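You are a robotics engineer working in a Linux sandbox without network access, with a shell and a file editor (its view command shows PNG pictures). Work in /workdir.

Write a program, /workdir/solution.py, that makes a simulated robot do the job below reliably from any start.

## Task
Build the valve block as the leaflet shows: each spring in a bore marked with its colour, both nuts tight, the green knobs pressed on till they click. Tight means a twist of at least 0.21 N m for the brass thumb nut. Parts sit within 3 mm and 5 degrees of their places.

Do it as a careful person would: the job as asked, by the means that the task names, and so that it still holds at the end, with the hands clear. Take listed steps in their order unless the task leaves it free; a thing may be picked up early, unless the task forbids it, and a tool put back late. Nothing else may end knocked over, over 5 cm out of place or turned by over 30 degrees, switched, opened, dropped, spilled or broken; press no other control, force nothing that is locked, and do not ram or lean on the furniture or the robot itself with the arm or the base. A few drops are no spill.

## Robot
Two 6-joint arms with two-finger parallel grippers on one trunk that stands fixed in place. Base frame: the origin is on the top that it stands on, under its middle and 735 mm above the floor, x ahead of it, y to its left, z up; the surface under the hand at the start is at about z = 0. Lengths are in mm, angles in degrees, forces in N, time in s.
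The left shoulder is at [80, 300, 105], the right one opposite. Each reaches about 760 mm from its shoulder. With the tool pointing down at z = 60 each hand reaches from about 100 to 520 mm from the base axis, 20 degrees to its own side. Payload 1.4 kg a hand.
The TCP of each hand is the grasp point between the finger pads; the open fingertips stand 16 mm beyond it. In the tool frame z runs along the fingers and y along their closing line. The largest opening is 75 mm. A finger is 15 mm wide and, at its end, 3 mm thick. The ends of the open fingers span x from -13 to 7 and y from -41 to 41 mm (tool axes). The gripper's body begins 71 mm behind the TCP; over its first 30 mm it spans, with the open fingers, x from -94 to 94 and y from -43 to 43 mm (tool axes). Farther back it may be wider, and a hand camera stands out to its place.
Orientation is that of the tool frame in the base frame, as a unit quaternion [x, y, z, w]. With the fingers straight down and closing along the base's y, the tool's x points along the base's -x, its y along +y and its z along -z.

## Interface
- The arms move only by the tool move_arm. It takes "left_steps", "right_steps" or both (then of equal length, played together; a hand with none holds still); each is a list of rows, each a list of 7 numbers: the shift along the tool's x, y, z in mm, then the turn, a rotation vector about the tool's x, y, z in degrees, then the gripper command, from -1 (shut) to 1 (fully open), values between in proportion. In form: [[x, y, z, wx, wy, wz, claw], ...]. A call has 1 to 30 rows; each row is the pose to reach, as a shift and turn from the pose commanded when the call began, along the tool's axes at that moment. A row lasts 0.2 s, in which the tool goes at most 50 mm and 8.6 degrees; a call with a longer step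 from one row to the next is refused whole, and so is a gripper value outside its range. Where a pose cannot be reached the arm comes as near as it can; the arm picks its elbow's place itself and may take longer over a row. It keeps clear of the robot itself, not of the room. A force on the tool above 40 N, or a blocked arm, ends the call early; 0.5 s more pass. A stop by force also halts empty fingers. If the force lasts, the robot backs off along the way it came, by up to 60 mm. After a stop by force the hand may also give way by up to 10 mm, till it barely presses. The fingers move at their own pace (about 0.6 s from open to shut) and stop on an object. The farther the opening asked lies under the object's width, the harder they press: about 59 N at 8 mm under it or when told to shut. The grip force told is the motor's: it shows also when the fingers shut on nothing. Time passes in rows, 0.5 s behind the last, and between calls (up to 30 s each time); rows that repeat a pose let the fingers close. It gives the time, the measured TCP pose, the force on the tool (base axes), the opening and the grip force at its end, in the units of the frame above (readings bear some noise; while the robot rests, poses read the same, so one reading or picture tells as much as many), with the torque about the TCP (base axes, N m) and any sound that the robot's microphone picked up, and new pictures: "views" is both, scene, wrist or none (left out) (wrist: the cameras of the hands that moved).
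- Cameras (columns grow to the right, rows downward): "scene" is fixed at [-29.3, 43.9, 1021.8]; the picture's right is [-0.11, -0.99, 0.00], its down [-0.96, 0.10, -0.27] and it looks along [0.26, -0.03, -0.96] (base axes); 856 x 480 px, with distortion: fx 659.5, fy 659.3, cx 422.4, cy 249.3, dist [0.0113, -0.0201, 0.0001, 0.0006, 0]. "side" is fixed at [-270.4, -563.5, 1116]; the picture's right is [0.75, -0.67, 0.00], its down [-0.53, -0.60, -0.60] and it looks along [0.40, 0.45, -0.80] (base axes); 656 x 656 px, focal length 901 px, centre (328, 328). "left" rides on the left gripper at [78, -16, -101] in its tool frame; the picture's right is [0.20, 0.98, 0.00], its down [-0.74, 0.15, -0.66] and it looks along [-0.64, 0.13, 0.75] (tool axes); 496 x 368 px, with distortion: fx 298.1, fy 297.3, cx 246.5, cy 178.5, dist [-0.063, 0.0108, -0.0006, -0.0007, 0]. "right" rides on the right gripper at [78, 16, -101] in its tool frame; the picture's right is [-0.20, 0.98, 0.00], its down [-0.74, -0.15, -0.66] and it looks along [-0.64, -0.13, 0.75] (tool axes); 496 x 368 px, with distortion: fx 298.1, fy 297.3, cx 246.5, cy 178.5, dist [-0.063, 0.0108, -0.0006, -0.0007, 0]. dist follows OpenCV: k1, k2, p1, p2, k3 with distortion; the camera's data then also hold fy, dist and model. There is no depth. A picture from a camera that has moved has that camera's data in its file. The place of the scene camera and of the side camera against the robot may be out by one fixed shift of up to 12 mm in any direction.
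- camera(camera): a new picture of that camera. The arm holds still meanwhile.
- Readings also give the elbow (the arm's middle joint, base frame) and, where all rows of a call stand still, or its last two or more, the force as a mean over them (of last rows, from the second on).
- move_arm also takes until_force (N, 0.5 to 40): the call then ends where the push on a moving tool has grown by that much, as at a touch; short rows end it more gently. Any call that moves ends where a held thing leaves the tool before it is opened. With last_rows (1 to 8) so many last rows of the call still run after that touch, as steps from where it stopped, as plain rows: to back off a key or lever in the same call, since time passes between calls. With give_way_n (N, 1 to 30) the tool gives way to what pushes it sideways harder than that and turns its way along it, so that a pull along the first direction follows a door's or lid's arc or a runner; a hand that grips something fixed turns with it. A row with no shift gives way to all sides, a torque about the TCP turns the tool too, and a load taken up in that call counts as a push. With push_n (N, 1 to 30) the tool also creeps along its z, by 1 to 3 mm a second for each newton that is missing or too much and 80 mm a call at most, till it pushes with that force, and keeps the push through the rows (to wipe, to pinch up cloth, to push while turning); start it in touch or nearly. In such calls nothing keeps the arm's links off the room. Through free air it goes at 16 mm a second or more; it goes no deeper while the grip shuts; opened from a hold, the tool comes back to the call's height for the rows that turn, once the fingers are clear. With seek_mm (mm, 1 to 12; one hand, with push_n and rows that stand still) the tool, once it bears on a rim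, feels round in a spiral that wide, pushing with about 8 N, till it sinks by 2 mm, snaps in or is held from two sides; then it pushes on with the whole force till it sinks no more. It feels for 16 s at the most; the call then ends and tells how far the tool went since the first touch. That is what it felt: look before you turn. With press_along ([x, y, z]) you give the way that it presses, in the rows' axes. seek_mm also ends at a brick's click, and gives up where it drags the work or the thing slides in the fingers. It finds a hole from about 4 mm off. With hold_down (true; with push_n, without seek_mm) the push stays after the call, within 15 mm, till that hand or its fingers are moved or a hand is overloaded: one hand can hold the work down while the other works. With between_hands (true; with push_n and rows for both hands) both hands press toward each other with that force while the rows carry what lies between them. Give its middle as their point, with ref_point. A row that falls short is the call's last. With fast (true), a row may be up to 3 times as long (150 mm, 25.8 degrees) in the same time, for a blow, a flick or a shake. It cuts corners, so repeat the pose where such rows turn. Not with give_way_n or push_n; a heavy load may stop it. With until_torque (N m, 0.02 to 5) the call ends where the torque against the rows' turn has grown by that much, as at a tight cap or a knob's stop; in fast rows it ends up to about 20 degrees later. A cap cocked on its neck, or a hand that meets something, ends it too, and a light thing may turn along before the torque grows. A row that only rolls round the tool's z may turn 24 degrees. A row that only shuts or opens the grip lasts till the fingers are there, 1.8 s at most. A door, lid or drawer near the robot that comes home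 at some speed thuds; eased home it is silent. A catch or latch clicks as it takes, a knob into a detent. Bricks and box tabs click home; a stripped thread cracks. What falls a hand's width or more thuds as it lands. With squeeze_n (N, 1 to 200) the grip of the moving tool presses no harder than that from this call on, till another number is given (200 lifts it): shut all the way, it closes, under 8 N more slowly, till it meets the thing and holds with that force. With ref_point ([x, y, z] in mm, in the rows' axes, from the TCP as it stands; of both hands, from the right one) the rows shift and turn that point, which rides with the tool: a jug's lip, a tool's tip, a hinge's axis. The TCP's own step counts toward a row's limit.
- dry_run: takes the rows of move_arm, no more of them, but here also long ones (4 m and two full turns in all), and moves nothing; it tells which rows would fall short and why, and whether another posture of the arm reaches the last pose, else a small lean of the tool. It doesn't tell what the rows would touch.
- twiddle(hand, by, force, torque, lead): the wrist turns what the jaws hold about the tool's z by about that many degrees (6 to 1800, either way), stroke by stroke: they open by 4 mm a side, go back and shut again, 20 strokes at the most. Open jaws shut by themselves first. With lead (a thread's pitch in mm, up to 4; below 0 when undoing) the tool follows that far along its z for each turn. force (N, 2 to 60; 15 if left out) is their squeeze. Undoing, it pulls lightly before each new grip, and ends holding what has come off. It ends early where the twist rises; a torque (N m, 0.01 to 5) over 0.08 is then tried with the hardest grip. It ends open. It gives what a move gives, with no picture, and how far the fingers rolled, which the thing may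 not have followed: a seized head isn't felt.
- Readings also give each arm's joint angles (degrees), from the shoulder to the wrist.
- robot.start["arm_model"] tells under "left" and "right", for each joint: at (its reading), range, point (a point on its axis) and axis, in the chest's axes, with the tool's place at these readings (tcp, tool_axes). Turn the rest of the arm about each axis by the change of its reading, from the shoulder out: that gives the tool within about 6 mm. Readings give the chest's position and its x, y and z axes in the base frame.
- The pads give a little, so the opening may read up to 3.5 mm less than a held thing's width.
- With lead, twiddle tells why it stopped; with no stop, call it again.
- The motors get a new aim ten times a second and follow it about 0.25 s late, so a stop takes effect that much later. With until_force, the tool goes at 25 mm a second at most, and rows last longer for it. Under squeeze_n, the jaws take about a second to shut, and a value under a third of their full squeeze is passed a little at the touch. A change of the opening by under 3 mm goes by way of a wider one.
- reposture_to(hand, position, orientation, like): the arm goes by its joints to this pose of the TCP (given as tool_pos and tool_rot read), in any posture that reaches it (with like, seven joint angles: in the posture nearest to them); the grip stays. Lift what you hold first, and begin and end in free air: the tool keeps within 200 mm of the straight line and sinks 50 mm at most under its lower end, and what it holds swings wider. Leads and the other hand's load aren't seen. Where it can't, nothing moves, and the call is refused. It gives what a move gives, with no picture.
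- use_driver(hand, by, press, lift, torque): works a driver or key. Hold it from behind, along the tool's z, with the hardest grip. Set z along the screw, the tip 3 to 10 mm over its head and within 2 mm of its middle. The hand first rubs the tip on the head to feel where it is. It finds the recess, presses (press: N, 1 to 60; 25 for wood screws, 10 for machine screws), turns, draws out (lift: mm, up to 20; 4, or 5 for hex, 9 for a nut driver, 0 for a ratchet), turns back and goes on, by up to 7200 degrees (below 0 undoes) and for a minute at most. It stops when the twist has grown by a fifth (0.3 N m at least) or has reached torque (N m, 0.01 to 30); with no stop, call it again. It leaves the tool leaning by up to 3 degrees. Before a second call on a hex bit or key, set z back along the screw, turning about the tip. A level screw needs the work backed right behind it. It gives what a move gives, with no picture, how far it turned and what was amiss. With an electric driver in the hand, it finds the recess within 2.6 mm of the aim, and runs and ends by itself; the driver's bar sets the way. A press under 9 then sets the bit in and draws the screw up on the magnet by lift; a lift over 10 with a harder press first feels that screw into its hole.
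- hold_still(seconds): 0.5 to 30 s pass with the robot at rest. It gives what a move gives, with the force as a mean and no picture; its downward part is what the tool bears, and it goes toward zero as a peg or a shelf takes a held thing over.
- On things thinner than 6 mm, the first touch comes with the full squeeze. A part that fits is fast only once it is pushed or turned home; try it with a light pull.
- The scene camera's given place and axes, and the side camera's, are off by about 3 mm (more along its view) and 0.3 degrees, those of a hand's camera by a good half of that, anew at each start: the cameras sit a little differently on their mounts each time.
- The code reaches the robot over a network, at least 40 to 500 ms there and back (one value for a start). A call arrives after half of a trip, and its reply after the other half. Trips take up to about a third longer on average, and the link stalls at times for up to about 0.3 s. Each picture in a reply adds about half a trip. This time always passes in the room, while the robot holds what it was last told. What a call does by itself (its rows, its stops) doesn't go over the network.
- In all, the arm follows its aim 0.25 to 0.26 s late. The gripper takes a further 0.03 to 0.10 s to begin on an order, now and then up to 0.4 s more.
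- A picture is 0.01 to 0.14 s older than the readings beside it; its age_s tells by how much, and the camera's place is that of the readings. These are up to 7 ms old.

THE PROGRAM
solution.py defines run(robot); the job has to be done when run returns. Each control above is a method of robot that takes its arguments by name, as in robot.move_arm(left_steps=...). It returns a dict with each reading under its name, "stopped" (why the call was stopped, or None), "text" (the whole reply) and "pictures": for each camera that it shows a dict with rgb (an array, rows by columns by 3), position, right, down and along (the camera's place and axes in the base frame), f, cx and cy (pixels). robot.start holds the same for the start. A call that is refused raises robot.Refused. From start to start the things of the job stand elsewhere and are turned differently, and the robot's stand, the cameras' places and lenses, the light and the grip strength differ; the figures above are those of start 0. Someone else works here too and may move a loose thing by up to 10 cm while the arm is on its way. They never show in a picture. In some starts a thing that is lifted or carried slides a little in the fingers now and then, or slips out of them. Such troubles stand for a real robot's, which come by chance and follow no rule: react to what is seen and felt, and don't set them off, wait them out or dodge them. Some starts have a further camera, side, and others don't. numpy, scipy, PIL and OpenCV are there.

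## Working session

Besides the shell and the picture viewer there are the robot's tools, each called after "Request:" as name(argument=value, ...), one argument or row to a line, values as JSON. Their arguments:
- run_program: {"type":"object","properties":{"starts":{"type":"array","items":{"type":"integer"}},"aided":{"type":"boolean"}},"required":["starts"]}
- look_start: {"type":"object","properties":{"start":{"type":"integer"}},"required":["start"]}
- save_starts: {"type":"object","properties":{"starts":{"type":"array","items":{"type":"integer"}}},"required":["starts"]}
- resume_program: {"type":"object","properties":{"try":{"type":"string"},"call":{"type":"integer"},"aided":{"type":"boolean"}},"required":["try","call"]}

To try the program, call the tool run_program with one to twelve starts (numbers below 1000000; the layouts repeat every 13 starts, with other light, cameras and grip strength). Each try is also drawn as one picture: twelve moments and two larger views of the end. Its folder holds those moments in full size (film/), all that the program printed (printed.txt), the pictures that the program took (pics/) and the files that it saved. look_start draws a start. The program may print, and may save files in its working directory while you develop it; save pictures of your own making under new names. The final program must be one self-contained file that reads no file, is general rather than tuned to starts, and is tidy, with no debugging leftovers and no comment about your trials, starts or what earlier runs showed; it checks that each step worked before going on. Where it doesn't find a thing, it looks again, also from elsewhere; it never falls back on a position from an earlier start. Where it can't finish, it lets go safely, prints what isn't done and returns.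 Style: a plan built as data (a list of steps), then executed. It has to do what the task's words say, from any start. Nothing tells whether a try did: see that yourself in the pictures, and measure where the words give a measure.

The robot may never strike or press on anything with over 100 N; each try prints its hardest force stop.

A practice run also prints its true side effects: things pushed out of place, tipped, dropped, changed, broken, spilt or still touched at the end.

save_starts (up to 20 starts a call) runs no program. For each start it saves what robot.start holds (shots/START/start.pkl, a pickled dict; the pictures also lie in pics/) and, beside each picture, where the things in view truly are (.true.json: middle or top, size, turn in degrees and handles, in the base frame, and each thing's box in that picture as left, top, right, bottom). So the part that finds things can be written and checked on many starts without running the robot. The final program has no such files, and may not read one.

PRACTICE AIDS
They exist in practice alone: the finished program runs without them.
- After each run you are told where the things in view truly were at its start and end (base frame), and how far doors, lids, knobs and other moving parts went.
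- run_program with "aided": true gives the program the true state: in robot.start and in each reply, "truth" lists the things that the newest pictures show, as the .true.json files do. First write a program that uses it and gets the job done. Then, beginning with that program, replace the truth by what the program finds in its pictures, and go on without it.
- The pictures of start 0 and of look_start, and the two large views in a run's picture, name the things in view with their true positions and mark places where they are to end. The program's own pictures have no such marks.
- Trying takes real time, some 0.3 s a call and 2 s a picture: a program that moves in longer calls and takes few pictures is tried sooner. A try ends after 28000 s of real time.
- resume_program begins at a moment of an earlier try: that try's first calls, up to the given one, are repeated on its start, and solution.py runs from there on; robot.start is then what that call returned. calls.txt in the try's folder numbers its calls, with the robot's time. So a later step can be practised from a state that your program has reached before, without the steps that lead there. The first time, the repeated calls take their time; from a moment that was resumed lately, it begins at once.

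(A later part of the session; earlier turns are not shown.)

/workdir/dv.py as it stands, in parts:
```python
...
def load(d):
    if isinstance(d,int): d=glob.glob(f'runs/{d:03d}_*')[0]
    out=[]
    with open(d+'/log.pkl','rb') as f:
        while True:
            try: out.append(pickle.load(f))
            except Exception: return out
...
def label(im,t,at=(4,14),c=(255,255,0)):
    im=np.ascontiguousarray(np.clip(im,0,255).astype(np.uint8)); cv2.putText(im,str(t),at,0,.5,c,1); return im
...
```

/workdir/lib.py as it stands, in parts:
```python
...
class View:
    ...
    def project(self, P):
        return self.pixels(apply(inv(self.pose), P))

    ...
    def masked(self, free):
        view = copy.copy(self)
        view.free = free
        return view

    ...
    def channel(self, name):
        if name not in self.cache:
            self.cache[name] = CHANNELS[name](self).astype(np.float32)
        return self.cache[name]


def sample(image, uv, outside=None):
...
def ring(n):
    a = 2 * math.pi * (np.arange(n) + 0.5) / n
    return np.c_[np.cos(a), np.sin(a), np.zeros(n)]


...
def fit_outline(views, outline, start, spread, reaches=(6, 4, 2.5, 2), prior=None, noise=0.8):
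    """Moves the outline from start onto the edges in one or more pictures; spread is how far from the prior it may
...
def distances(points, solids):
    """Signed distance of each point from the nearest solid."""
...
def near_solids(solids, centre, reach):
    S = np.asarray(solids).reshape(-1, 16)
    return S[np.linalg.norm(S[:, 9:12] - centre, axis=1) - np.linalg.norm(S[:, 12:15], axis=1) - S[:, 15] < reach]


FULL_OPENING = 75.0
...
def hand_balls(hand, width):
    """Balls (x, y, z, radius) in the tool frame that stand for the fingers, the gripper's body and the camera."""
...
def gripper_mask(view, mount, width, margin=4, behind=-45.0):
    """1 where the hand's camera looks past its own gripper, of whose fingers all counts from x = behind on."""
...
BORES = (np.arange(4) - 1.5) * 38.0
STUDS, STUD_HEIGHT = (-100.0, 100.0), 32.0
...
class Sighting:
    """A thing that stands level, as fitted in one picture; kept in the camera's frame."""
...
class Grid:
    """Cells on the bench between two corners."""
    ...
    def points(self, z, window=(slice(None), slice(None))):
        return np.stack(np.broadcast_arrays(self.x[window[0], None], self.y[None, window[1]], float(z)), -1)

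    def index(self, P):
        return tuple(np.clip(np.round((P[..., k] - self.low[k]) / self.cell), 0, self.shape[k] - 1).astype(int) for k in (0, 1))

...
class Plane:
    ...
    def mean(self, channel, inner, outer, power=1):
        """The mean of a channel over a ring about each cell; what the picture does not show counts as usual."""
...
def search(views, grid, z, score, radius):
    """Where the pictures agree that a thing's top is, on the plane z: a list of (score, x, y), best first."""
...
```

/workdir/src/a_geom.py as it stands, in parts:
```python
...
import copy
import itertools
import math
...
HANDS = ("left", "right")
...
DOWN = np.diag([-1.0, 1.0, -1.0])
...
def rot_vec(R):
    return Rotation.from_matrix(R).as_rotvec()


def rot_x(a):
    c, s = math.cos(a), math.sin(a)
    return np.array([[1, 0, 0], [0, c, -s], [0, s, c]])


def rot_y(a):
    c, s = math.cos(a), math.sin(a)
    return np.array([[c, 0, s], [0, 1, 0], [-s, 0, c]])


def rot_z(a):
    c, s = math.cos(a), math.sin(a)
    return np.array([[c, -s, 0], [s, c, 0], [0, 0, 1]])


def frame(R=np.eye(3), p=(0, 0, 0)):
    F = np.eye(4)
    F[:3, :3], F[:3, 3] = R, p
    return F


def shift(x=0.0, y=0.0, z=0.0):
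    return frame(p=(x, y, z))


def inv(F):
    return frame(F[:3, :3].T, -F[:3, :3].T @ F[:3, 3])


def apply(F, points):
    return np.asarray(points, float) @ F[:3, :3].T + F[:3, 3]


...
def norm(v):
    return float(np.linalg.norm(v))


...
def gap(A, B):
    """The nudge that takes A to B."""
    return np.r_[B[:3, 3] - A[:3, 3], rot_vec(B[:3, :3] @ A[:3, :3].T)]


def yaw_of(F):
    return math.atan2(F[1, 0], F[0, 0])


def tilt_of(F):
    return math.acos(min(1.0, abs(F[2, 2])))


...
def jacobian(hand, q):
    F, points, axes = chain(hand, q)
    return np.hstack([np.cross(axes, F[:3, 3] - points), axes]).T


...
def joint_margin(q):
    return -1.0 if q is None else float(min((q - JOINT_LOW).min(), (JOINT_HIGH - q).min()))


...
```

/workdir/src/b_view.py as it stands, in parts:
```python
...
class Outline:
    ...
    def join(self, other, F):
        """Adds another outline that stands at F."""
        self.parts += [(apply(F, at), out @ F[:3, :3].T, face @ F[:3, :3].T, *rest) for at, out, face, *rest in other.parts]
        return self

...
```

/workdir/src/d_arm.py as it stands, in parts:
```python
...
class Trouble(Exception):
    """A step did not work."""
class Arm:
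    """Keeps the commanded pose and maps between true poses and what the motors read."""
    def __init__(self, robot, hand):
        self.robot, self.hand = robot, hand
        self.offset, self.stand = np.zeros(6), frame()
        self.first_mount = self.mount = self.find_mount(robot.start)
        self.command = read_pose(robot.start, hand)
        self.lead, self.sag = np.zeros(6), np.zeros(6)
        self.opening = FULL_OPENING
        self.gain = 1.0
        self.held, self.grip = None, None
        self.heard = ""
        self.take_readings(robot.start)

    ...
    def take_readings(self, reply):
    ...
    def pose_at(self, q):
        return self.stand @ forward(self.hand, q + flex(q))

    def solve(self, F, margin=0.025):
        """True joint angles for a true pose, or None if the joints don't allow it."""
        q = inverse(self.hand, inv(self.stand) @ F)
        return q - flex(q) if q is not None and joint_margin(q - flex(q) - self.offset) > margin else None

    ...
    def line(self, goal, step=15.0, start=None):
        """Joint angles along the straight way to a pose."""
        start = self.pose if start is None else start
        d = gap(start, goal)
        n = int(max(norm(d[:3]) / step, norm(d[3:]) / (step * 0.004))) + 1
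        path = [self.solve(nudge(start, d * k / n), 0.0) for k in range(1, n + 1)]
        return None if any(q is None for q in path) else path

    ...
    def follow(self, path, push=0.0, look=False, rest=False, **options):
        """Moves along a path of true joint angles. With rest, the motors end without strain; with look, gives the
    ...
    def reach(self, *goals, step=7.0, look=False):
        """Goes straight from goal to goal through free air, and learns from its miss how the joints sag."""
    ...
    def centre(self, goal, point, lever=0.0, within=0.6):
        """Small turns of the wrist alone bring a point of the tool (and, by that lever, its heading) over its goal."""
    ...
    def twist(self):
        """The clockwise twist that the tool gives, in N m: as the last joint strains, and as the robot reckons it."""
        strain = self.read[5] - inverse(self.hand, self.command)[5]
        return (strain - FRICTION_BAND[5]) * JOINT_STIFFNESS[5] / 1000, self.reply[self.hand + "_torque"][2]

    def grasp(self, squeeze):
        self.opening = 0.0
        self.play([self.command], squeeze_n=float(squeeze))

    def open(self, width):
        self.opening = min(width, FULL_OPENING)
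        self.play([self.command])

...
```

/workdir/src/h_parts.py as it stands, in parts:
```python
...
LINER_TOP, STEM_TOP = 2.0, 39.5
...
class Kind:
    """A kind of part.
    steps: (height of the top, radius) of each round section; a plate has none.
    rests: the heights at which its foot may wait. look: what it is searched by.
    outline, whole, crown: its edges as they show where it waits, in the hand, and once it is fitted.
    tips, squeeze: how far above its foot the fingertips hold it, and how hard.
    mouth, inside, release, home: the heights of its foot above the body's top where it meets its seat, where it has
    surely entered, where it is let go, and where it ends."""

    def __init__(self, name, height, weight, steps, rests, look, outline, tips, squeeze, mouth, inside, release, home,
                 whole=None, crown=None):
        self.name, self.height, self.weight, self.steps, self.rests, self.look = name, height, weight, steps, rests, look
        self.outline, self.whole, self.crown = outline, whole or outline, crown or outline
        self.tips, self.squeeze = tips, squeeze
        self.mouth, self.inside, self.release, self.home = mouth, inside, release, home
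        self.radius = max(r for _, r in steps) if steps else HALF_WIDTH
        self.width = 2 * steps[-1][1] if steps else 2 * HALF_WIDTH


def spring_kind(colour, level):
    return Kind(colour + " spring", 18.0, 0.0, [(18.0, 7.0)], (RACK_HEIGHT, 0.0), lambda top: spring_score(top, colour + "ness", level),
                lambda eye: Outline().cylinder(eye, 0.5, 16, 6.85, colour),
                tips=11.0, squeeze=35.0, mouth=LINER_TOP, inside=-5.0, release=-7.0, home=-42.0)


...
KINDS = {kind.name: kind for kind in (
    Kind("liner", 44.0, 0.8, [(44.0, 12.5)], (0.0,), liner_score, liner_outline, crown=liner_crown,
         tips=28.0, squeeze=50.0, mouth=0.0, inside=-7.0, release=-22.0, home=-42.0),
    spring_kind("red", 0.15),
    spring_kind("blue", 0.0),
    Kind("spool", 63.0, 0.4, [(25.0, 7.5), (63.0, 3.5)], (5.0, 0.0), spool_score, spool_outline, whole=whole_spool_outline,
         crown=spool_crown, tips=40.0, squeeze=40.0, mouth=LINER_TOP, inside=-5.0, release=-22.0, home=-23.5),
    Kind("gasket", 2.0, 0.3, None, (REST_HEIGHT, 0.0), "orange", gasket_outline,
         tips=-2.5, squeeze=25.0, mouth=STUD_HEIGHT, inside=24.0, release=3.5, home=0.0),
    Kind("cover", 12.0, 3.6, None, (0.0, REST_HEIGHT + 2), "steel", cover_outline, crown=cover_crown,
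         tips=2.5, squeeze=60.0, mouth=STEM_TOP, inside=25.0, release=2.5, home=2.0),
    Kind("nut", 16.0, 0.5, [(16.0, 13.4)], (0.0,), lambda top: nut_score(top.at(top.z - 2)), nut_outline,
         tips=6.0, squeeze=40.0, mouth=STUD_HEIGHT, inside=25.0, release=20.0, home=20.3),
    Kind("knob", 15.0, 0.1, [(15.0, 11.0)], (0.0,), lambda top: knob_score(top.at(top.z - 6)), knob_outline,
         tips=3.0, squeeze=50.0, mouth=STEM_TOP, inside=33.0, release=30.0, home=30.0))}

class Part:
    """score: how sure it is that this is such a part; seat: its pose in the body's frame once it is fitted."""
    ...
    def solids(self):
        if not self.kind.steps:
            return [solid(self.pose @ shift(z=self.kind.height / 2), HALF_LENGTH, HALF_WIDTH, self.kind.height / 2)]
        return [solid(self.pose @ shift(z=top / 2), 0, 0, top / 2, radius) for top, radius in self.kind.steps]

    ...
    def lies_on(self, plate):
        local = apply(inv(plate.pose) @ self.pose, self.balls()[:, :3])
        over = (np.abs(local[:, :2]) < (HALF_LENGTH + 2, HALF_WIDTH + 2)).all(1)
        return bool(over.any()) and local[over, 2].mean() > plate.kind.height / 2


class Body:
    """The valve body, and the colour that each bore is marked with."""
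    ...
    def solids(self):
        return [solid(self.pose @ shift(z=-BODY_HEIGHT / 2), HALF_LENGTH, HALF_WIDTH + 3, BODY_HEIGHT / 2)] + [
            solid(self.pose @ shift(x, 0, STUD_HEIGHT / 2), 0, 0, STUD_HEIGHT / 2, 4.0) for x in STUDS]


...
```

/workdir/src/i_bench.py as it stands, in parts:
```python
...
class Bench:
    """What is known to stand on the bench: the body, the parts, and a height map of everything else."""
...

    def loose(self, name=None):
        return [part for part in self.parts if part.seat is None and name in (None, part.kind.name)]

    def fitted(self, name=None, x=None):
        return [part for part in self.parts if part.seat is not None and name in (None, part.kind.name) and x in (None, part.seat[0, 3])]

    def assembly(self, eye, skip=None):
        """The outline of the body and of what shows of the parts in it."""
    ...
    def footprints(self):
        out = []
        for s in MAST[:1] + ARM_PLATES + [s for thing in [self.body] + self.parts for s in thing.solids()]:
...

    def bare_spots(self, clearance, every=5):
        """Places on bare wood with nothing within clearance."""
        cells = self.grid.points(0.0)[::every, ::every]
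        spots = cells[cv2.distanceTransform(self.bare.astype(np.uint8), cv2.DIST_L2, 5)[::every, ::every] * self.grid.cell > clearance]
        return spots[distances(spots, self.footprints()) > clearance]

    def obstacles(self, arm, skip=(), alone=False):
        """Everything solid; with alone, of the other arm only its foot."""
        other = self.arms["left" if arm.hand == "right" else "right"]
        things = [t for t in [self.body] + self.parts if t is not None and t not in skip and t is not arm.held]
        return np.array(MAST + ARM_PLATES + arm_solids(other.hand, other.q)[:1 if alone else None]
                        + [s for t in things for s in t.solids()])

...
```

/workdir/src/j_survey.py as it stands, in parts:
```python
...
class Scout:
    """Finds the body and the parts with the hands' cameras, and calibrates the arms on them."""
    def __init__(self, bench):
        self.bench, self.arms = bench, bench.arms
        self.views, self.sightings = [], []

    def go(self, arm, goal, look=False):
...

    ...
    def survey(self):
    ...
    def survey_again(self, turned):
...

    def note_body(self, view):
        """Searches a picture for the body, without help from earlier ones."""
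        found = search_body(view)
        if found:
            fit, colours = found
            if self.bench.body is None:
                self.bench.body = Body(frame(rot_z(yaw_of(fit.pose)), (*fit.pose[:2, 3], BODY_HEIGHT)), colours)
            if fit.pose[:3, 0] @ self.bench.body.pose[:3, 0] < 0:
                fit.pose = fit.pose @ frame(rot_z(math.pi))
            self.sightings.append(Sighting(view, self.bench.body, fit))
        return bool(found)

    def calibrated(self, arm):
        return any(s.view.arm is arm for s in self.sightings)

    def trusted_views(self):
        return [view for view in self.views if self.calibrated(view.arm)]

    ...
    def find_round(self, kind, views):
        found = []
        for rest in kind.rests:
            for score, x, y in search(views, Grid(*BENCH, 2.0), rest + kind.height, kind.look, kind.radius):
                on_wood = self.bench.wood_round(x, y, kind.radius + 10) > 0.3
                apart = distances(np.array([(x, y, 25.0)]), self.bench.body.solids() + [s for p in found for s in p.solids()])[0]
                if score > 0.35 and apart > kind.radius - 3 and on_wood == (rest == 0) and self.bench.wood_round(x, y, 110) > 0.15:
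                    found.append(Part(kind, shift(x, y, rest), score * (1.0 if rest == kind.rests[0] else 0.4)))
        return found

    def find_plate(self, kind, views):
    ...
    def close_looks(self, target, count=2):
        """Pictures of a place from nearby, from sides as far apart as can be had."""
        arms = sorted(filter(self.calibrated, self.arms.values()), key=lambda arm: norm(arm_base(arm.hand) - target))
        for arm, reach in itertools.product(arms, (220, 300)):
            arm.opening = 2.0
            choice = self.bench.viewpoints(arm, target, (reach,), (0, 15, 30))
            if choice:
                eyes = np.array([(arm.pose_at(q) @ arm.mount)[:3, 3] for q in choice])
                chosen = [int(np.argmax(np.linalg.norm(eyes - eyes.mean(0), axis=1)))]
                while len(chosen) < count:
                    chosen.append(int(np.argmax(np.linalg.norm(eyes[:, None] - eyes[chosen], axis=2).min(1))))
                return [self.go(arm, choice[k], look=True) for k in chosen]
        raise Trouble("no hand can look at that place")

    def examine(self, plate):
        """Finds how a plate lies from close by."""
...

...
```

```bash
cd /workdir && cat > src/k_handle.py <<'EOF'
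# ---------------------------------------------------------------- choosing how to hold a part

PINCH = np.array([-0.5, 0.0, 12.0])
TIP_CORNERS = np.array([(6.0, 0.0, 16.0), (-7.0, 0.0, 16.0)])
PITCHES = np.radians([0, 8, -8, 16, 25, -16, 35, 45])
YAWS = np.radians(np.arange(-180, 180, 10))
NUT_GAPE, NUT_HOLD = 37.0, 16.0

Pick = collections.namedtuple("Pick", "merit arm grip pose gape")
NO_PICK = Pick(0.0, None, None, None, None)


def grip_of(tips, pitch, along=0.0, roll=0.0):
    """An upright part's pose in the tool frame, with the fingertips so far above its foot and the camera looking
    along its x."""
    R = rot_y(-pitch) @ DOWN
    height = tips + ((PINCH - TIP_CORNERS) @ R[2]).max() - 12 * abs(math.sin(roll))
    R = rot_x(roll) @ R
    return inv(frame(R, (along, 0, height) - R @ PINCH))


def roll_of(grip):
    return math.asin(grip[1, 2])


def grips_for(part, rolls=(0.0,)):
    """Ways to hold a part, each with how well it is liked; the best liked first."""
    kind = part.kind
    tips = max(kind.tips, 0.7 - part.pose[2, 3])
    offsets = (0,) if kind.steps else (0, 15, -15) if kind.weight > 1 else (0, 15, -15, 35, -35, 55, -55)
    grips = [((1 - 0.6 * abs(pitch)) * (1 - abs(along) / 120) * (1 - abs(roll)), grip_of(tips, pitch, along, roll))
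             for pitch in PITCHES for along in offsets for roll in rolls]
    return sorted(grips, key=lambda grip: -grip[0])


def turns_of(kind, pose):
    """The poses that look the same."""
    return [pose @ frame(rot_z(a)) for a in (YAWS if kind.steps else (0.0, math.pi))]


def rise_over(kind):
    """How far above its grip the hand waits and looks."""
    return max(kind.height - kind.tips + 14.0, 24.0)


class Planner:
    """Weighs arms, grips and turns against the joints' limits and the room on the bench."""

    def __init__(self, bench):
        self.bench = bench

    def stances(self, arm, part, grip, poses, rises, width):
        """How good it is to hold a part at each of these poses, coming straight down: 0 where it can't be done."""
        obstacles = near_solids(self.bench.obstacles(arm, [part], alone=True), poses[0][:3, 3], 500)
        balls, merits = hand_balls(arm.hand, width), np.zeros(len(poses))
        for k, pose in enumerate(poses):
            postures = [arm.solve(shift(z=rise) @ pose @ inv(grip), 0.04) for rise in rises]
            if all(q is not None for q in postures):
                room = min(self.bench.room(arm, q, balls, obstacles) for q in postures)
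                ease = min(joint_margin(q - arm.offset) for q in postures)
                plain = 1 - 0.04 * abs(postures[0][5]) - 0.06 * abs(postures[0][4])
                merits[k] = (room > 1.5) * min(room / 9, 1.0) * min(0.5 + ease / 0.3, 1.0) * plain
        return merits

    def best_pick(self, arm, part, grip):
        poses, rise, best = turns_of(part.kind, part.pose), rise_over(part.kind), NO_PICK
        for spare, liking in ((18.0, 1.0), (9.0, 0.5)):
            if best.merit < 0.5 * liking:
                gape = min(part.kind.width + spare, FULL_OPENING)
                merits = liking * self.stances(arm, part, grip, poses, (0, rise / 2, rise), gape)
                if merits.max() > best.merit:
                    best = Pick(merits.max(), arm, grip, poses[merits.argmax()], gape)
        return best

    def best_seat(self, arm, part, grip, x):
        """The merit of fitting a part so held at x, and its best turn there, in the body's frame."""
        kind, seats = part.kind, turns_of(part.kind, shift(x))
        low = kind.release + (0.0 if kind.steps else 5.0)
        merits = self.stances(arm, part, grip, [self.bench.body.pose @ seat for seat in seats],
                              np.linspace(low, kind.mouth + 14, 3), kind.width + 8)
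        if kind.steps:
            merits *= 0.5 + 0.5 * np.abs(np.sin(YAWS))
        return merits.max(), seats[merits.argmax()]

    def direct(self, part, x):
        """The best way to pick a part up for fitting it at x without changing the grip."""
        best = NO_PICK
        for (liking, grip), arm in itertools.product(grips_for(part), self.bench.usable_arms()):
            if liking > best.merit:
                pick = self.best_pick(arm, part, grip)
                if pick.merit * liking > best.merit:
                    merit = pick.merit * liking * self.best_seat(arm, part, grip, x)[0]
                    best = pick._replace(merit=merit) if merit > best.merit else best
        return best

    def free_place(self, arm, part, grip, x=None):
        """Where a part so held can be set down on bare wood; with x, so that it can be fitted there afterwards."""
        tilt = frame(rot_x(-roll_of(grip)))
        tilt[2, 3] = -apply(tilt, part.balls()[:, :3])[:, 2].min()
        for place in self.bench.free_places(part):
            poses = [pose @ tilt for pose in turns_of(part.kind, place)]
            merits = self.stances(arm, part, grip, poses, (4, 20, 35), part.kind.width + 12)
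            if merits.max() > 0.4 and (x is None or self.direct(Part(part.kind, place), x).merit > 0.25):
                return poses[merits.argmax()]
        return None

    def relay(self, part, x):
        """How to pick a part up, and where to set it down, so that it can be fitted at x afterwards."""
        roll = 0.0 if part.kind.steps else math.asin(part.pose[2, 1])
        rolls = (0.0,) if abs(roll) < 0.08 else (0.0, roll / 2, -roll / 2, roll, -roll)
        picks = [(liking, self.best_pick(arm, part, grip)) for liking, grip in grips_for(part, rolls) for arm in self.bench.usable_arms()]
        for _, pick in sorted((p for p in picks if p[1].merit > 0), key=lambda p: -p[0] * p[1].merit)[:4]:
            place = self.free_place(pick.arm, part, pick.grip, x)
            if place is not None:
                return pick, place
        raise Trouble("no hand can get at the %s" % part.kind.name)

    def swing(self, nut):
        """The arm and grip that turn a nut farthest in one stroke, and the headings of that stroke, clockwise."""
        best, axis = (0.0, None, None, None), self.bench.body.pose @ shift(nut.seat[0, 3], 0, NUT_HOLD)
        for pitch, arm in itertools.product(PITCHES[:5], self.bench.usable_arms()):
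            grip = grip_of(nut.kind.tips, pitch)
            free = self.stances(arm, nut, grip, turns_of(nut.kind, axis), (-1, 22), NUT_GAPE) > 0
            runs, count = ndimage.label(np.tile(free, 2))
            for run in (np.flatnonzero(runs == k + 1) for k in range(count)):
                if len(run) > 4 and len(run) * (1 - 1.5 * abs(pitch)) > best[0]:
                    ends = YAWS[0] + (YAWS[1] - YAWS[0]) * run[[-1, 0]] + (-0.04, 0.04)
                    best = (len(run) * (1 - 1.5 * abs(pitch)), arm, grip, np.linspace(*ends, int(1.4 * len(run))))
        if not best[0]:
            raise Trouble("no hand can turn the nut")
        return best[1:]
EOF
git mv 2>/dev/null; mv src/k_handle.py src/k_plan.py
cat > src/l_handle.py <<'EOF'
# ---------------------------------------------------------------- picking, fitting and checking

PECKS = [(0, 0, 0), (0, 0, 0), (1.2, 0, 0), (-1.2, 0, 0), (0, 1.0, 0.006), (0, -1.0, -0.006), (0, 0, 0.01), (0, 0, -0.01),
         (2.3, 0, 0), (-2.3, 0, 0), (1.2, 1.2, -0.006), (-1.2, -1.2, 0.006), (1.2, -1.2, 0), (-1.2, 1.2, 0), (3.4, 0, 0), (-3.4, 0, 0)]
CLICK_PUSHES = (2.0, 4.0, 6.0, 9.0, 13.0, 18.0)
TIGHT, NUT_DOWN = 0.42, 14.0


class Handler:
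    """Does the handwork, each move checked by the hand's camera and by how far the soft arm got."""

    def __init__(self, scout):
        self.scout, self.bench, self.planner = scout, scout.bench, Planner(scout.bench)

    # ------------------------------------------------------------ seeing

    def sight(self, part, views):
        """The pose of a part that stands close to where it was, or None."""
        kind, at = part.kind, part.pose[:2, 3]
        if kind.steps:
            hits = search(views, Grid(at - 40, at + 40, 1.0), part.pose[2, 3] + kind.height, kind.look, kind.radius)
            starts = [part.pose] + [frame(part.pose[:3, :3], (x, y, part.pose[2, 3])) for _, x, y in hits if norm((x, y) - at) < 12]
            spread = (5, 5, 0.6, 0.005, 0.005, 0.001)
        else:
            starts = [part.pose @ shift(x, y) for x in (0, -5, 5) for y in (0, -5, 5)]
            spread = (6, 6, 1, 0.01, 0.01, 0.05)
        fit = max((fit_outline(views, kind.outline, start, spread, (7, 4, 2.5, 2)) for start in starts), key=lambda f: f.count)
        print("  sight", kind.name, round(fit.share, 2), fit.count, gap(part.pose, fit.pose)[:3], np.degrees(gap(part.pose, fit.pose)[3:]))  #dev
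        return fit.pose if fit.share > 0.45 and fit.count >= 18 else None

    def check_grip(self, arm, view, loose=1.0):
        """Corrects where the held part lies in the fingers, also if it has slid or swung in them."""
        kind, tool = arm.held.kind, arm.pose
        view = view.masked(gripper_mask(view, arm.mount, arm.width, 0, 0.0 if kind.steps else -45.0))
        R = np.kron(np.eye(2), tool[:3, :3])

        def fit(grip, spread):
            return fit_outline(view, kind.whole, tool @ grip, R * np.square(spread) @ R.T, (6, 4, 2.5, 2))

        best = fit(arm.grip, np.multiply((1.0, 0.25, 0.6, 0.003, 0.008, 0.002), loose))
        slid = max((fit(shift(x, 0, z) @ frame(rot_y(swing)) @ arm.grip, (3, 0.3 * loose, 3, 0.003 * loose, 0.06, 0.002 * loose))
                    for x, z, swing in SLIDES), key=lambda f: f.count)
        d, e = gap(arm.grip, inv(tool) @ best.pose), gap(arm.grip, inv(tool) @ slid.pose)  #dev
        print("  grip", round(best.share, 2), best.count, d[:3], np.degrees(d[3:]), "w", arm.width, "| slid", round(slid.share, 2), slid.count, e[:3], round(np.degrees(e[4]), 1))  #dev
        if slid.count > 1.25 * best.count + 4:
            best = slid
        if best.share > 0.4:
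            arm.grip = inv(tool) @ best.pose

    def body_in(self, views, skip=None):
        """The body's pose as these pictures have it."""
        body = self.bench.body
        fit = fit_outline(views, lambda eye: self.bench.assembly(eye, skip), body.pose, (1.2, 1.2, 0.8, 0.004, 0.004, 0.005), (5, 3.5, 2.5, 2))
        d = gap(body.pose, fit.pose)  #dev
        print("  body", round(fit.share, 2), fit.count, d[:3], np.degrees(d[3:]))  #dev
        return fit.pose if fit.count > 30 and fit.share > 0.45 else body.pose

    def height_of(self, part, views):
        """How far above its seat a part shows, or None if it doesn't show there."""
        kind, seat = part.kind, self.body_in(views, part) @ part.seat
        fit = max((fit_outline(views, kind.crown, seat @ shift(z=z), (0.4, 0.4, 3, 0.004, 0.004, 0.003), (4, 2.5, 2))
                   for z in np.arange(0, kind.mouth - kind.home + 1, 3)), key=lambda f: f.count - 0.1 * abs(f.pose[2, 3] - seat[2, 3]))
        print("  height", kind.name, round(fit.share, 2), fit.count, (inv(seat) @ fit.pose)[:3, 3])  #dev
        return (inv(seat) @ fit.pose)[2, 3] if fit.share > 0.4 and fit.count >= 12 else None

    def sticks_out(self, spring, view):
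        """Whether a spring's colour shows in the mouth of its liner."""
        mouth = self.body_in(view) @ shift(spring.seat[0, 3], 0, LINER_TOP + 2)
        uv = view.project(apply(mouth, np.vstack([ring(8) * r for r in (1.5, 3.0, 4.5)])))
        share = float((sample(view.channel(spring.kind.name.split()[0] + "ness"), uv) > 0.15).mean())
        print("  sticks out", share)  #dev
        return share > 0.4

    def foot(self, arm, seat):
        """Where the held part's foot is from a seat."""
        return (inv(seat) @ arm.pose @ arm.grip)[:3, 3]

    # ------------------------------------------------------------ picking and setting down

    def pick_up(self, part, pick):
        arm, grip, kind = pick.arm, pick.grip, part.kind
        rise = shift(z=rise_over(kind))

        def hover():
            arm.opening = pick.gape
            return self.scout.go(arm, arm.solve(rise @ part.pose @ inv(grip)), look=True)

        print("  pick", kind.name, arm.hand, "merit %.2f score %.2f" % (pick.merit, part.score), part.pose[:3, 3], "tilt %.0f yaw %.0f gape %.0f" % (np.degrees(tilt_of(grip)), np.degrees(yaw_of(pick.pose)), pick.gape), "call", arm.robot.n)  #dev
        part.pose = pick.pose
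        pose = self.sight(part, [hover()])
        if pose is None:
            pose = self.sight(part, self.scout.close_looks(part.middle))
            if pose is None:
                self.scout.rule_out(part)
                raise Trouble("the %s is not where it was" % kind.name)
            hover()
        moved, part.pose = norm((pose - part.pose)[:2, 3]), pose
        if moved > 4 and not self.planner.stances(arm, part, grip, [pose], (1.5, rise[2, 3]), pick.gape)[0]:
            raise Trouble("there is no room to grip the %s" % kind.name)
        tool = pose @ inv(grip)
        arm.reach(rise @ tool, tool)
        arm.centre(tool, PINCH, within=1.0)
        arm.grasp(kind.squeeze)
        print("  width", arm.width, arm.reply[arm.hand + "_grasp_force"], gap(arm.pose, tool)[:3])  #dev
        if abs(arm.width - kind.width + 1) > 3.5:
            arm.open(pick.gape)
            raise Trouble("the fingers missed the %s" % kind.name)
        actual = inv(arm.pose) @ pose
        arm.held, arm.grip = part, frame(rot_y(gap(grip, actual)[4]) @ grip[:3, :3], actual[:3, 3] * (1, 0, 1))
        self.check_grip(arm, arm.rise(25, look=True), 1 + 20 * abs(roll_of(grip)))

    def let_go(self, arm, wider=8.0):
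        arm.held.pose = arm.pose @ arm.grip
        arm.held = arm.grip = None
        arm.opening = min(arm.width + wider, FULL_OPENING)
        arm.follow([arm.q], rest=True)

    def set_down(self, arm, place):
        part = arm.held
        self.check_grip(arm, self.scout.go(arm, arm.solve(shift(z=20) @ place @ inv(arm.grip)), look=True))
        arm.reach(shift(z=6) @ place @ inv(arm.grip))
        arm.follow(arm.line(shift(z=-2) @ place @ inv(arm.grip), 2.5))
        self.let_go(arm, 12.0)
        part.pose = frame(rot_z(yaw_of(part.pose)), part.pose[:3, 3] * (1, 1, 0))
        arm.rise(rise_over(part.kind))

    # ------------------------------------------------------------ fitting

    def fit_in(self, arm, x):
        """Brings the held part over its seat, feels it in, lets go, and gives the picture from above."""
        part, kind = arm.held, arm.held.kind
        merit, seat = self.planner.best_seat(arm, part, arm.grip, x)
        if not merit:
            raise Trouble("the %s cannot be fitted as it is held" % kind.name)
        aside = shift(y=0.0 if kind.steps else self.side_step(arm, seat))
        over = self.bench.body.pose @ seat @ aside @ shift(z=kind.mouth + 14) @ inv(arm.grip)
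        view = self.scout.go(arm, arm.solve(over), look=True)
        self.check_grip(arm, view)
        seen = self.body_in(view) @ seat
        if not kind.steps:
            arm.reach(seen @ shift(z=kind.mouth + 12) @ inv(arm.grip), step=12.0)
        for k, (dx, dy, turn) in enumerate(PECKS):
            peck = frame(rot_z(0.0 if kind.steps else turn), (dx, dy, kind.mouth - 0.5))
            view = arm.reach(self.above(arm, seen @ peck)[0], step=5.0, look=k % 4 < 2)
            if view:
                self.check_grip(arm, view, 0.6)
                seen = self.body_in(view) @ seat if kind.steps else seen
            if self.peck(arm, seen, peck):
                self.let_go(arm)
                part.seat = shift(x, 0, kind.home)
                part.pose = self.bench.body.pose @ part.seat
                return arm.rise(30, look=True)
            height = self.foot(arm, seen)[2]
            if k == 0 and kind.steps and abs(height - kind.mouth) < 4:
                ray = arm.grip[:3, 3] - arm.mount[:3, 3]
                arm.grip = shift(*ray * 0.7 * (kind.mouth - 0.4 - height) / (arm.pose[2, :3] @ ray)) @ arm.grip
            arm.rise(max(kind.mouth + 3 - height, 2))
        raise Trouble("the %s would not go in" % kind.name)

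    def peck(self, arm, seat, aim):
        """Lowers the held part at aim; tells whether it went all the way to where it is let go."""
        kind = arm.held.kind
        start, dip = self.above(arm, seat @ aim)
        arm.centre(start, arm.grip[:3, 3], 0.0 if kind.steps else 100.0)
        path = [arm.q + share * dip for share in (0.5, 1.0, 1.3)]
        print("  over miss", gap(arm.pose @ arm.grip, start @ arm.grip)[:3], round(np.degrees(gap(arm.pose, start)[5]), 2))  #dev
        for depth in kind.depths:
            aim = frame(aim[:3, :3], (*aim[:2, 3], depth))
            way = arm.line(seat @ aim @ inv(arm.grip), 2.5 if path else 4.0, arm.pose_at(path[-1]) if path else None)
            arm.follow(way and path + way)
            foot = self.foot(arm, seat)
            print("  peck", aim[:3, 3], foot, arm.reply[arm.hand + "_ft_force"])  #dev
            if foot[2] > depth + 4:
                return False
            path, aim[:2, 3] = [], foot[:2]
        return kind.name != "knob" or self.click(arm, seat @ aim)

    def click(self, arm, seat):
        """Presses the held knob down, harder and harder, till it is heard to snap on."""
        for push in CLICK_PUSHES:
            if "snap" in arm.heard or "click" in arm.heard:
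                break
            arm.follow([arm.solve(seat @ shift(z=self.foot(arm, seat)[2] - 0.5) @ inv(arm.grip), 0.0)] * 3, push=push)
            print("  push", push, self.foot(arm, seat), arm.reply[arm.hand + "_ft_force"], arm.heard)  #dev
        arm.follow([arm.q] * 2, push=2.0)
        return "snap" in arm.heard or "click" in arm.heard

    def above(self, arm, pose):
        """A pose of the tool from which the shoulder alone lowers the held part to pose, and that turn."""
        q = arm.solve(pose @ inv(arm.grip), 0.0)
        if q is None:
            raise Trouble("the %s arm cannot reach its goal" % arm.hand)
        dip = np.eye(6)[1] * -3.5 / jacobian(arm.hand, q)[2, 1]
        return arm.pose_at(q - dip), dip

    def side_step(self, arm, seat):
        """How far to one side a plate is held so that the camera sees the body past it."""
        pose = self.bench.body.pose @ seat
        obstacles, balls = self.bench.obstacles(arm, alone=True), arm.balls()
        for step in np.array([55, -55, 45, -45, 70, -70]) * np.sign(apply(inv(arm.grip), arm.mount[:3, 3])[1]):
            q = arm.solve(pose @ shift(0, step, arm.held.kind.mouth + 14) @ inv(arm.grip))
            if q is not None and self.bench.room(arm, q, balls, obstacles) > 8:
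                return float(step)
        return 0.0

    def press(self, part, height):
        """Pushes a part that stands so far proud of its seat down with the fingertips; gives the picture from above."""
        kind = part.kind
        grip, width = grip_of(kind.height, 0.0), kind.width - 8 if kind.width > 15 else 0.0
        poses, choices = turns_of(kind, part.pose), []
        for pitch, arm in itertools.product(PITCHES[:3], self.bench.usable_arms()):
            grip = grip_of(kind.height, pitch)
            merits = self.planner.stances(arm, part, grip, poses, (height + 3, height + 30), width)
            choices.append((merits.max() * (1 - 3 * abs(pitch)), arm, poses[merits.argmax()] @ inv(grip)))
        merit, arm, tool = max(choices, key=lambda choice: choice[0])
        if not merit:
            raise Trouble("no hand can press the %s down" % kind.name)
        arm.opening = width
        self.scout.go(arm, arm.solve(shift(z=height + 20) @ tool))
        arm.follow(arm.line(shift(z=max(height - 4, 0)) @ tool, 3.0))
        arm.follow(arm.line(shift(z=max(height - 12, 0)) @ tool, 3.0), push=3.0)
        return arm.rise(40, look=True)

    # ------------------------------------------------------------ screwing

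    def tighten(self, nut):
        """Runs a nut down its stud, stroke by stroke, till it bears the twist asked for; gives the picture from above."""
        arm, grip, yaws = self.planner.swing(nut)
        axis = self.bench.body.pose @ shift(nut.seat[0, 3], 0, NUT_HOLD)

        def held(yaw, rise=0.0):
            return axis @ frame(rot_z(yaw), (0, 0, rise)) @ inv(grip)

        def turn(headings, **options):
            path = [arm.solve(held(yaw), 0.0) for yaw in headings]
            arm.follow(None if any(q is None for q in path) else path, **options)

        def bears():
            for k in range(1, 14):
                turn([yaws[0] - 0.026 * k])
                strain, reckoned = arm.twist()
                print("   twist", k, round(strain, 2), reckoned, arm.heard) if strain > 0.2 else None  #dev
                if min(strain, reckoned) > TIGHT or strain > 1.5 * TIGHT:
                    return True
                if k > 1 and strain < 0.2:
                    return False
            return False

        print("  swing", arm.hand, round(np.degrees(tilt_of(grip))), np.degrees(yaws[[0, -1]]), "call", arm.robot.n)  #dev
        arm.opening = NUT_GAPE
        view = self.scout.go(arm, arm.solve(held(yaws[0], 22)), look=True)
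        axis = self.body_in(view) @ shift(nut.seat[0, 3], 0, NUT_HOLD)
        arm.reach(held(yaws[0], 22), held(yaws[0]))
        for stroke in range(int(11 * 2 * math.pi / (yaws[0] - yaws[-1]))):
            arm.grasp(200.0)
            gripped = abs(arm.width - nut.kind.width + 1) < 3.5
            tight = gripped and bears()
            if gripped and not tight:
                turn(yaws[1:], push=2.0, squeeze_n=25.0)
            arm.follow([arm.q], rest=True)
            arm.open(NUT_GAPE)
            if not gripped:
                raise Trouble("the fingers missed the nut")
            if tight:
                print("  tight after turns %.1f" % (stroke * (yaws[0] - yaws[-1]) / 6.283))  #dev
                nut.seat = shift(nut.seat[0, 3], 0, NUT_DOWN)
                nut.pose = self.bench.body.pose @ nut.seat
                return arm.rise(30, look=True)
            turn(yaws[::-1], rest=True)
        raise Trouble("the nut does not get tight")
EOF
cat > src/m_job.py <<'EOF'
# ---------------------------------------------------------------- the job

Step = collections.namedtuple("Step", "action kind x")
ATTEMPTS = 6


def make_plan(colours):
    """The leaflet's order; x is the place along the body."""
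    return ([Step("put in", "liner", x) for x in BORES]
            + [Step("put in", colour + " spring", x) for x, colour in zip(BORES, colours)]
            + [Step("put in", "spool", x) for x in BORES]
            + [Step("lay on", "gasket", 0.0), Step("lay on", "cover", 0.0)]
            + [Step("screw on", "nut", x) for x in STUDS]
            + [Step("press on", "knob", x) for x in BORES])


class Job:
    """Carries the plan out, and tries a step again, after a new look at the bench, where it didn't work."""

    def __init__(self, robot):
        self.robot = robot
        self.bench = Bench({hand: Arm(robot, hand) for hand in HANDS})
        self.scout = Scout(self.bench)
        self.handler = Handler(self.scout)
        self.planner = self.handler.planner
        self.actions = {"put in": self.assemble, "lay on": self.assemble, "press on": self.assemble, "screw on": self.screw_on}
        self.to_do = []

    def execute(self, plan):
        self.to_do = list(plan)
        while self.to_do:
            self.attempt(self.to_do[0])
            self.to_do.pop(0)
            save_state(self)  #dev

    def attempt(self, step):
        for attempt in range(ATTEMPTS):
            try:
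                if attempt:
                    self.free_hands(step.x)
                    self.scout.survey_again(7.0 * (attempt % 3))
                    report(self)  #dev
                print(step, "call", self.robot.n, "t", self.bench.arms["left"].reply["time"], self.bench.arms["right"].reply["time"])  #dev
                return self.actions[step.action](KINDS[step.kind], step.x)
            except (Trouble, self.robot.Refused) as trouble:
                print("%s the %s: %s" % (step.action, step.kind, trouble))
                note("TROUBLE call %d %s %s: %s" % (self.robot.n, step.kind, step.x, trouble))  #dev
        raise Trouble("could not %s the %s" % (step.action, step.kind))

    def assemble(self, kind, x):
        view = None
        if not self.bench.fitted(kind.name, x):
            view = self.handler.fit_in(self.fetch(kind, x), x)
        self.confirm(self.bench.fitted(kind.name, x)[0], view)

    def screw_on(self, kind, x):
        self.assemble(kind, x)
        nut = self.bench.fitted(kind.name, x)[0]
        if self.measure(nut, self.handler.tighten(nut)) > 2.5:
            raise Trouble("the nut binds before it is down")

    def fetch(self, kind, x):
        """Picks up the handiest part of a kind; gives the arm that holds it."""
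        needed = sum(step.kind == kind.name for step in self.to_do)
        parts = sorted(self.bench.loose(kind.name), key=lambda part: -part.score)[:needed]
        if not parts:
            raise Trouble("no %s is to be seen" % kind.name)
        if not kind.steps:
            self.uncover(parts[0])
        picks = [(self.planner.direct(part, x), part) for part in parts]
        pick, part = max(picks, key=lambda p: (p[0].merit + 0.05) * p[1].score ** 2)
        if pick.merit < 0.05:
            self.move_aside(part, x)
            pick = self.planner.direct(part, x)
            if not pick.merit:
                raise Trouble("no hand can bring the %s to its place" % kind.name)
        self.handler.pick_up(part, pick)
        pick.arm.heard = ""
        return pick.arm

    def uncover(self, plate):
        """Looks closely at a plate, and takes the other plate off it if that lies on top."""
        self.scout.examine(plate)
        for other in self.bench.loose("cover"):
            if other is not plate and distances(apply(other.pose, other.balls()[:, :3]), plate.solids()).min() < 15:
                self.scout.examine(other)
                if other.lies_on(plate):
                    self.move_aside(other, 0.0)
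                    self.scout.examine(plate)

    def move_aside(self, part, x):
        pick, place = self.planner.relay(part, x)
        note("relay %s %s -> %s" % (part.kind.name, part.pose[:3, 3], place[:3, 3]))  #dev
        self.handler.pick_up(part, pick)
        self.handler.set_down(pick.arm, place)
        if not part.kind.steps:
            self.scout.examine(part)

    def measure(self, part, view):
        """How far a fitted part stands proud of its seat, by that picture or else by new ones."""
        if part.kind.name.endswith("spring"):
            view = view or self.scout.close_looks(self.bench.body.pose[:3, 3])[0]
            return 38.0 if self.handler.sticks_out(part, view) else 0.0
        height = view and self.handler.height_of(part, [view])
        if height is None or height > 2.5:
            height = self.handler.height_of(part, self.scout.close_looks(apply(part.pose, (0, 0, part.kind.height))))
        if height is None:
            part.seat = None
            raise Trouble("the %s is not in its place" % part.kind.name)
        return height

    def confirm(self, part, view):
        height = self.measure(part, view)
        if height > 2.5 and part.kind.name != "nut":
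            note("press %s %.1f" % (part.kind.name, height))  #dev
            if self.measure(part, self.handler.press(part, height)) > 2.5:
                raise Trouble("the %s does not go all the way down" % part.kind.name)

    def free_hands(self, x=None):
        """Sets down what a hand still holds."""
        for arm in self.bench.arms.values():
            if arm.held:
                place = self.planner.free_place(arm, arm.held, arm.grip, x)
                place = self.planner.free_place(arm, arm.held, arm.grip) if place is None else place
                if place is None:
                    raise Trouble("there is no place to set the %s down" % arm.held.kind.name)
                self.handler.set_down(arm, place)
            elif arm.opening < arm.width - 3:
                arm.open(arm.width + 8)

    def stand_clear(self):
        for act in [self.free_hands] + [functools.partial(self.scout.park, arm) for arm in self.bench.arms.values()]:
            try:
                act()
            except (Trouble, self.robot.Refused) as trouble:
                print("While standing clear:", trouble)


def run(robot):
    robot = Logged(robot)  #dev
    job = Job(robot)
    try:
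        job.scout.survey()
        report(job)  #dev
        job.to_do = make_plan(job.bench.body.colours); save_state(job)  #dev
        job.execute(make_plan(job.bench.body.colours))
        print("The valve block is built.")
    except (Trouble, robot.Refused) as trouble:
        left = ", ".join("%s the %s" % (step.action, step.kind) for step in job.to_do) or "the whole job"
        print("Stopped: %s. Not done: %s." % (trouble, left))
    job.stand_clear()
    summary(job)  #dev
EOF
python3 - <<'EOF'
import re
def sub(f,a,b,n=1):
    s=open(f).read(); assert a in s,(f,a); open(f,'w').write(s.replace(a,b,n))
sub('src/a_geom.py','import itertools','import functools\nimport itertools')
sub('src/l_handle.py','CLICK_PUSHES =','SLIDES = [(0, 0, 0), (0, 4, 0), (0, 8, 0), (4, 2, 0), (-4, 2, 0), (0, 2, 0.12), (0, 2, -0.12)]\nCLICK_PUSHES =')
sub('src/l_handle.py','grip, width = grip_of(kind.height, 0.0), kind.width - 8 if kind.width > 15 else 0.0','width = kind.width - 8 if kind.width > 15 else 0.0')
# kinds: depths
sub('src/h_parts.py','''    mouth, inside, release, home: the heights of its foot above the body's top where it meets its seat, where it has
    surely entered, where it is let go, and where it ends."""''','''    mouth, depths, home: the heights of its foot above the body's top where it meets its seat, where its way down is
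    checked, the last being where it is let go, and where it ends."""''')
sub('src/h_parts.py','squeeze, mouth, inside, release, home,\n                 whole=None','squeeze, mouth, depths, home,\n                 whole=None')
sub('src/h_parts.py','self.mouth, self.inside, self.release, self.home = mouth, inside, release, home','self.mouth, self.depths, self.release, self.home = mouth, depths, depths[-1], home')
sub('src/h_parts.py','inside=-5.0, release=-7.0','depths=(-7.0,)')
sub('src/h_parts.py','inside=-7.0, release=-22.0','depths=(-8.0, -22.0)')
sub('src/h_parts.py','inside=-5.0, release=-22.0','depths=(-6.0, -22.0)')
sub('src/h_parts.py','inside=24.0, release=3.5','depths=(31.5, 24.0, 14.0, 3.5)')
sub('src/h_parts.py','tips=-2.5, squeeze=25.0, mouth=STUD_HEIGHT','tips=-2.5, squeeze=25.0, mouth=STEM_TOP')
sub('src/h_parts.py','inside=25.0, release=2.5','depths=(32.0, 24.0, 13.0, 2.5)')
sub('src/h_parts.py','inside=25.0, release=20.0','depths=(24.0, 20.0)')
sub('src/h_parts.py','inside=33.0, release=30.0','depths=(34.0,)')
# calibrated flag
sub('src/d_arm.py','        self.heard = ""\n','        self.heard, self.calibrated = "", False\n')
sub('src/j_survey.py','''    def calibrated(self, arm):
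        return any(s.view.arm is arm for s in self.sightings)

''','')
sub('src/j_survey.py','if self.calibrated(view.arm)]','if view.arm.calibrated]')
sub('src/j_survey.py','            self.sightings.append(Sighting(view, self.bench.body, fit))\n','            self.sightings.append(Sighting(view, self.bench.body, fit))\n            view.arm.calibrated = True\n')
sub('src/j_survey.py','filter(self.calibrated, self.arms.values())','self.bench.usable_arms()')
sub('src/j_survey.py','self.views, self.sightings = [], []','self.views, self.sightings, self.ruled_out = [], [], []')
sub('src/j_survey.py','''        other = self.arms["left" if arm.hand == "right" else "right"]
        if np.abs''','''        if goal is None:
            raise Trouble("the %s arm cannot reach its goal" % arm.hand)
        other = self.arms["left" if arm.hand == "right" else "right"]
        if np.abs''')
sub('src/j_survey.py','''                    found.append(Part(kind, shift(x, y, rest), score * (1.0 if rest == kind.rests[0] else 0.4)))
        return found
''','''                    doubts = (rest != kind.rests[0]) + sum(p.kind is kind and norm(p.pose[:2, 3] - (x, y)) < 10 for p in self.ruled_out)
                    found.append(Part(kind, shift(x, y, rest), score * 0.4 ** doubts))
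        return found

    def rule_out(self, part):
        self.ruled_out.append(part)
''')
sub('src/i_bench.py','    def loose(self, name=None):','''    def usable_arms(self):
        return [arm for arm in self.arms.values() if arm.calibrated]

    def loose(self, name=None):''')
s=open('src/i_bench.py').read()
a=s.index('    def bare_spots'); b=s.index('    def obstacles')
s=s[:a]+'''    def free_places(self, part):
        """Level poses on bare wood with room all round a part, nearest to the body first."""
        cells, skin = self.grid.points(0.0), part.balls()[:, :3]
        free = self.bare & (distances(cells.reshape(-1, 3), self.footprints()).reshape(self.grid.shape) > 0)
        room = cv2.distanceTransform(free.astype(np.uint8), cv2.DIST_L2, 5) * self.grid.cell
        spots = sorted(cells[::4, ::4][room[::4, ::4] > 40], key=lambda spot: norm(spot - self.body.pose[:3, 3]))
        places = [frame(rot_z(yaw), spot) for spot in spots for yaw in ((0.0,) if part.kind.steps else np.arange(6) * math.pi / 6)]
        return [place for place in places if room[self.grid.index(apply(place, skin))].min() > 20]

'''+s[b:]
open('src/i_bench.py','w').write(s)
EOF
cat > exp/dev.py <<'EOF'
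import pickle, traceback, zlib, time as _time
np.set_printoptions(precision=2,suppress=True,linewidth=200)
NOTES=[]; STATES=[]; T0=_time.time()
def note(s): NOTES.append(s); print('##',s)
class Logged:
    def __init__(self,robot):
        self.robot=robot; self.start=robot.start; self.Refused=robot.Refused; self.n=0
        self.f=open('log.pkl','wb'); self.put('start',{},robot.start)
    def put(self,name,kw,r):
        pickle.dump((name,kw,r),self.f); self.f.flush()
    def __getattr__(self,name):
        fn=getattr(self.robot,name)
        def call(**kw):
            try: r=fn(**kw)
            except self.Refused as e:
                note('REFUSED %s %s'%(name,e)); raise
            self.n+=1; self.put(name,kw,r)
            if r.get('heard') and 'snap' not in r['heard']: note('heard %s call %d'%(r['heard'],self.n))
            if r.get('stopped'): note('stopped %s call %d'%(r['stopped'],self.n))
            return r
        return call
def report(job):
    b=job.bench; print('body',b.body.pose[:3,3],round(np.degrees(yaw_of(b.body.pose)),2),b.body.colours,'call',job.robot.n)
    for a in b.arms.values(): print(' ',a.hand,a.calibrated,np.degrees(a.offset),a.stand[:3,3],np.degrees(rot_vec(a.stand[:3,:3])))
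    for k in KINDS: print(' ',k,' '.join('(%.0f,%.0f,%.0f %.2f)'%(*p.pose[:3,3],p.score) for p in b.loose(k)))
    cnt={k:len(b.loose(k))+len(b.fitted(k)) for k in KINDS}; note('stock '+' '.join(str(v) for v in cnt.values()))
def save_state(job):
    b=job.bench
    arms={h:{k:copy.deepcopy(v) for k,v in a.__dict__.items() if k not in('robot','reply','held')} for h,a in b.arms.items()}
    STATES.append(dict(n=job.robot.n,arms=arms,body=(b.body.pose,b.body.colours),parts=[(p.kind.name,p.pose,p.score,p.seat) for p in b.parts],
        bare=b.bare,height=b.height.astype(np.float16),to_do=[tuple(s) for s in job.to_do]))
    pickle.dump(STATES,open('states.pkl','wb'))
def load_state(robot,path,n):
    st=[s for s in pickle.load(open(path,'rb')) if s['n']<=n][-1]; arms={}
    for h,d in st['arms'].items():
        a=Arm.__new__(Arm); a.__dict__.update(d); a.robot=robot; a.held=None; arms[h]=a
        if robot is not None: a.take_readings(robot.start)
    b=Bench(arms); b.body=Body(*st['body']); b.bare=st['bare']; b.height=st['height'].astype(float)
    levels=(np.arange(66)+.5)*5; b.field=(ndimage.distance_transform_edt(levels>b.height[...,None])-.5).astype(np.float32)*5
    for name,P,score,seat in st['parts']: b.parts.append(Part(KINDS[name],P,score)); b.parts[-1].seat=seat
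    job=Job.__new__(Job); job.robot=robot; job.bench=b; job.scout=Scout(b); job.handler=Handler(job.scout); job.planner=job.handler.planner
    job.actions={"put in": job.assemble, "lay on": job.assemble, "press on": job.assemble, "screw on": job.screw_on}
    job.to_do=[Step(*s) for s in st['to_do']]
    if robot is not None: robot.n=st['n']
    return job
def summary(job):
    print('\n'*3+'SUMMARY left',len(job.to_do),'calls',job.robot.n,'wall %.0f'%(_time.time()-T0)); print('\n'.join(NOTES[-14:]))
EOF
cat > build.py <<'EOF'
import sys,glob
# usage: build.py [--final] [extra files]  -> solution.py (dev build includes exp/dev.py); lib.py for offline use
mods=sorted(glob.glob('src/*.py')); args=sys.argv[1:]
cat=lambda fs:''.join(open(m).read().rstrip('\n')+'\n\n\n' for m in fs).rstrip('\n')+'\n'
open('lib.py','w').write(cat(mods+['exp/dev.py']))
if args[:1]==['--final']:
    txt=''.join(l for l in cat(mods).splitlines(True) if not l.rstrip().endswith('#dev'))
else: txt=cat(mods+['exp/dev.py']+args)
open('solution.py','w').write(txt)
EOF
python3 build.py && python3 -c "import solution"
```

```text
(no output)
```

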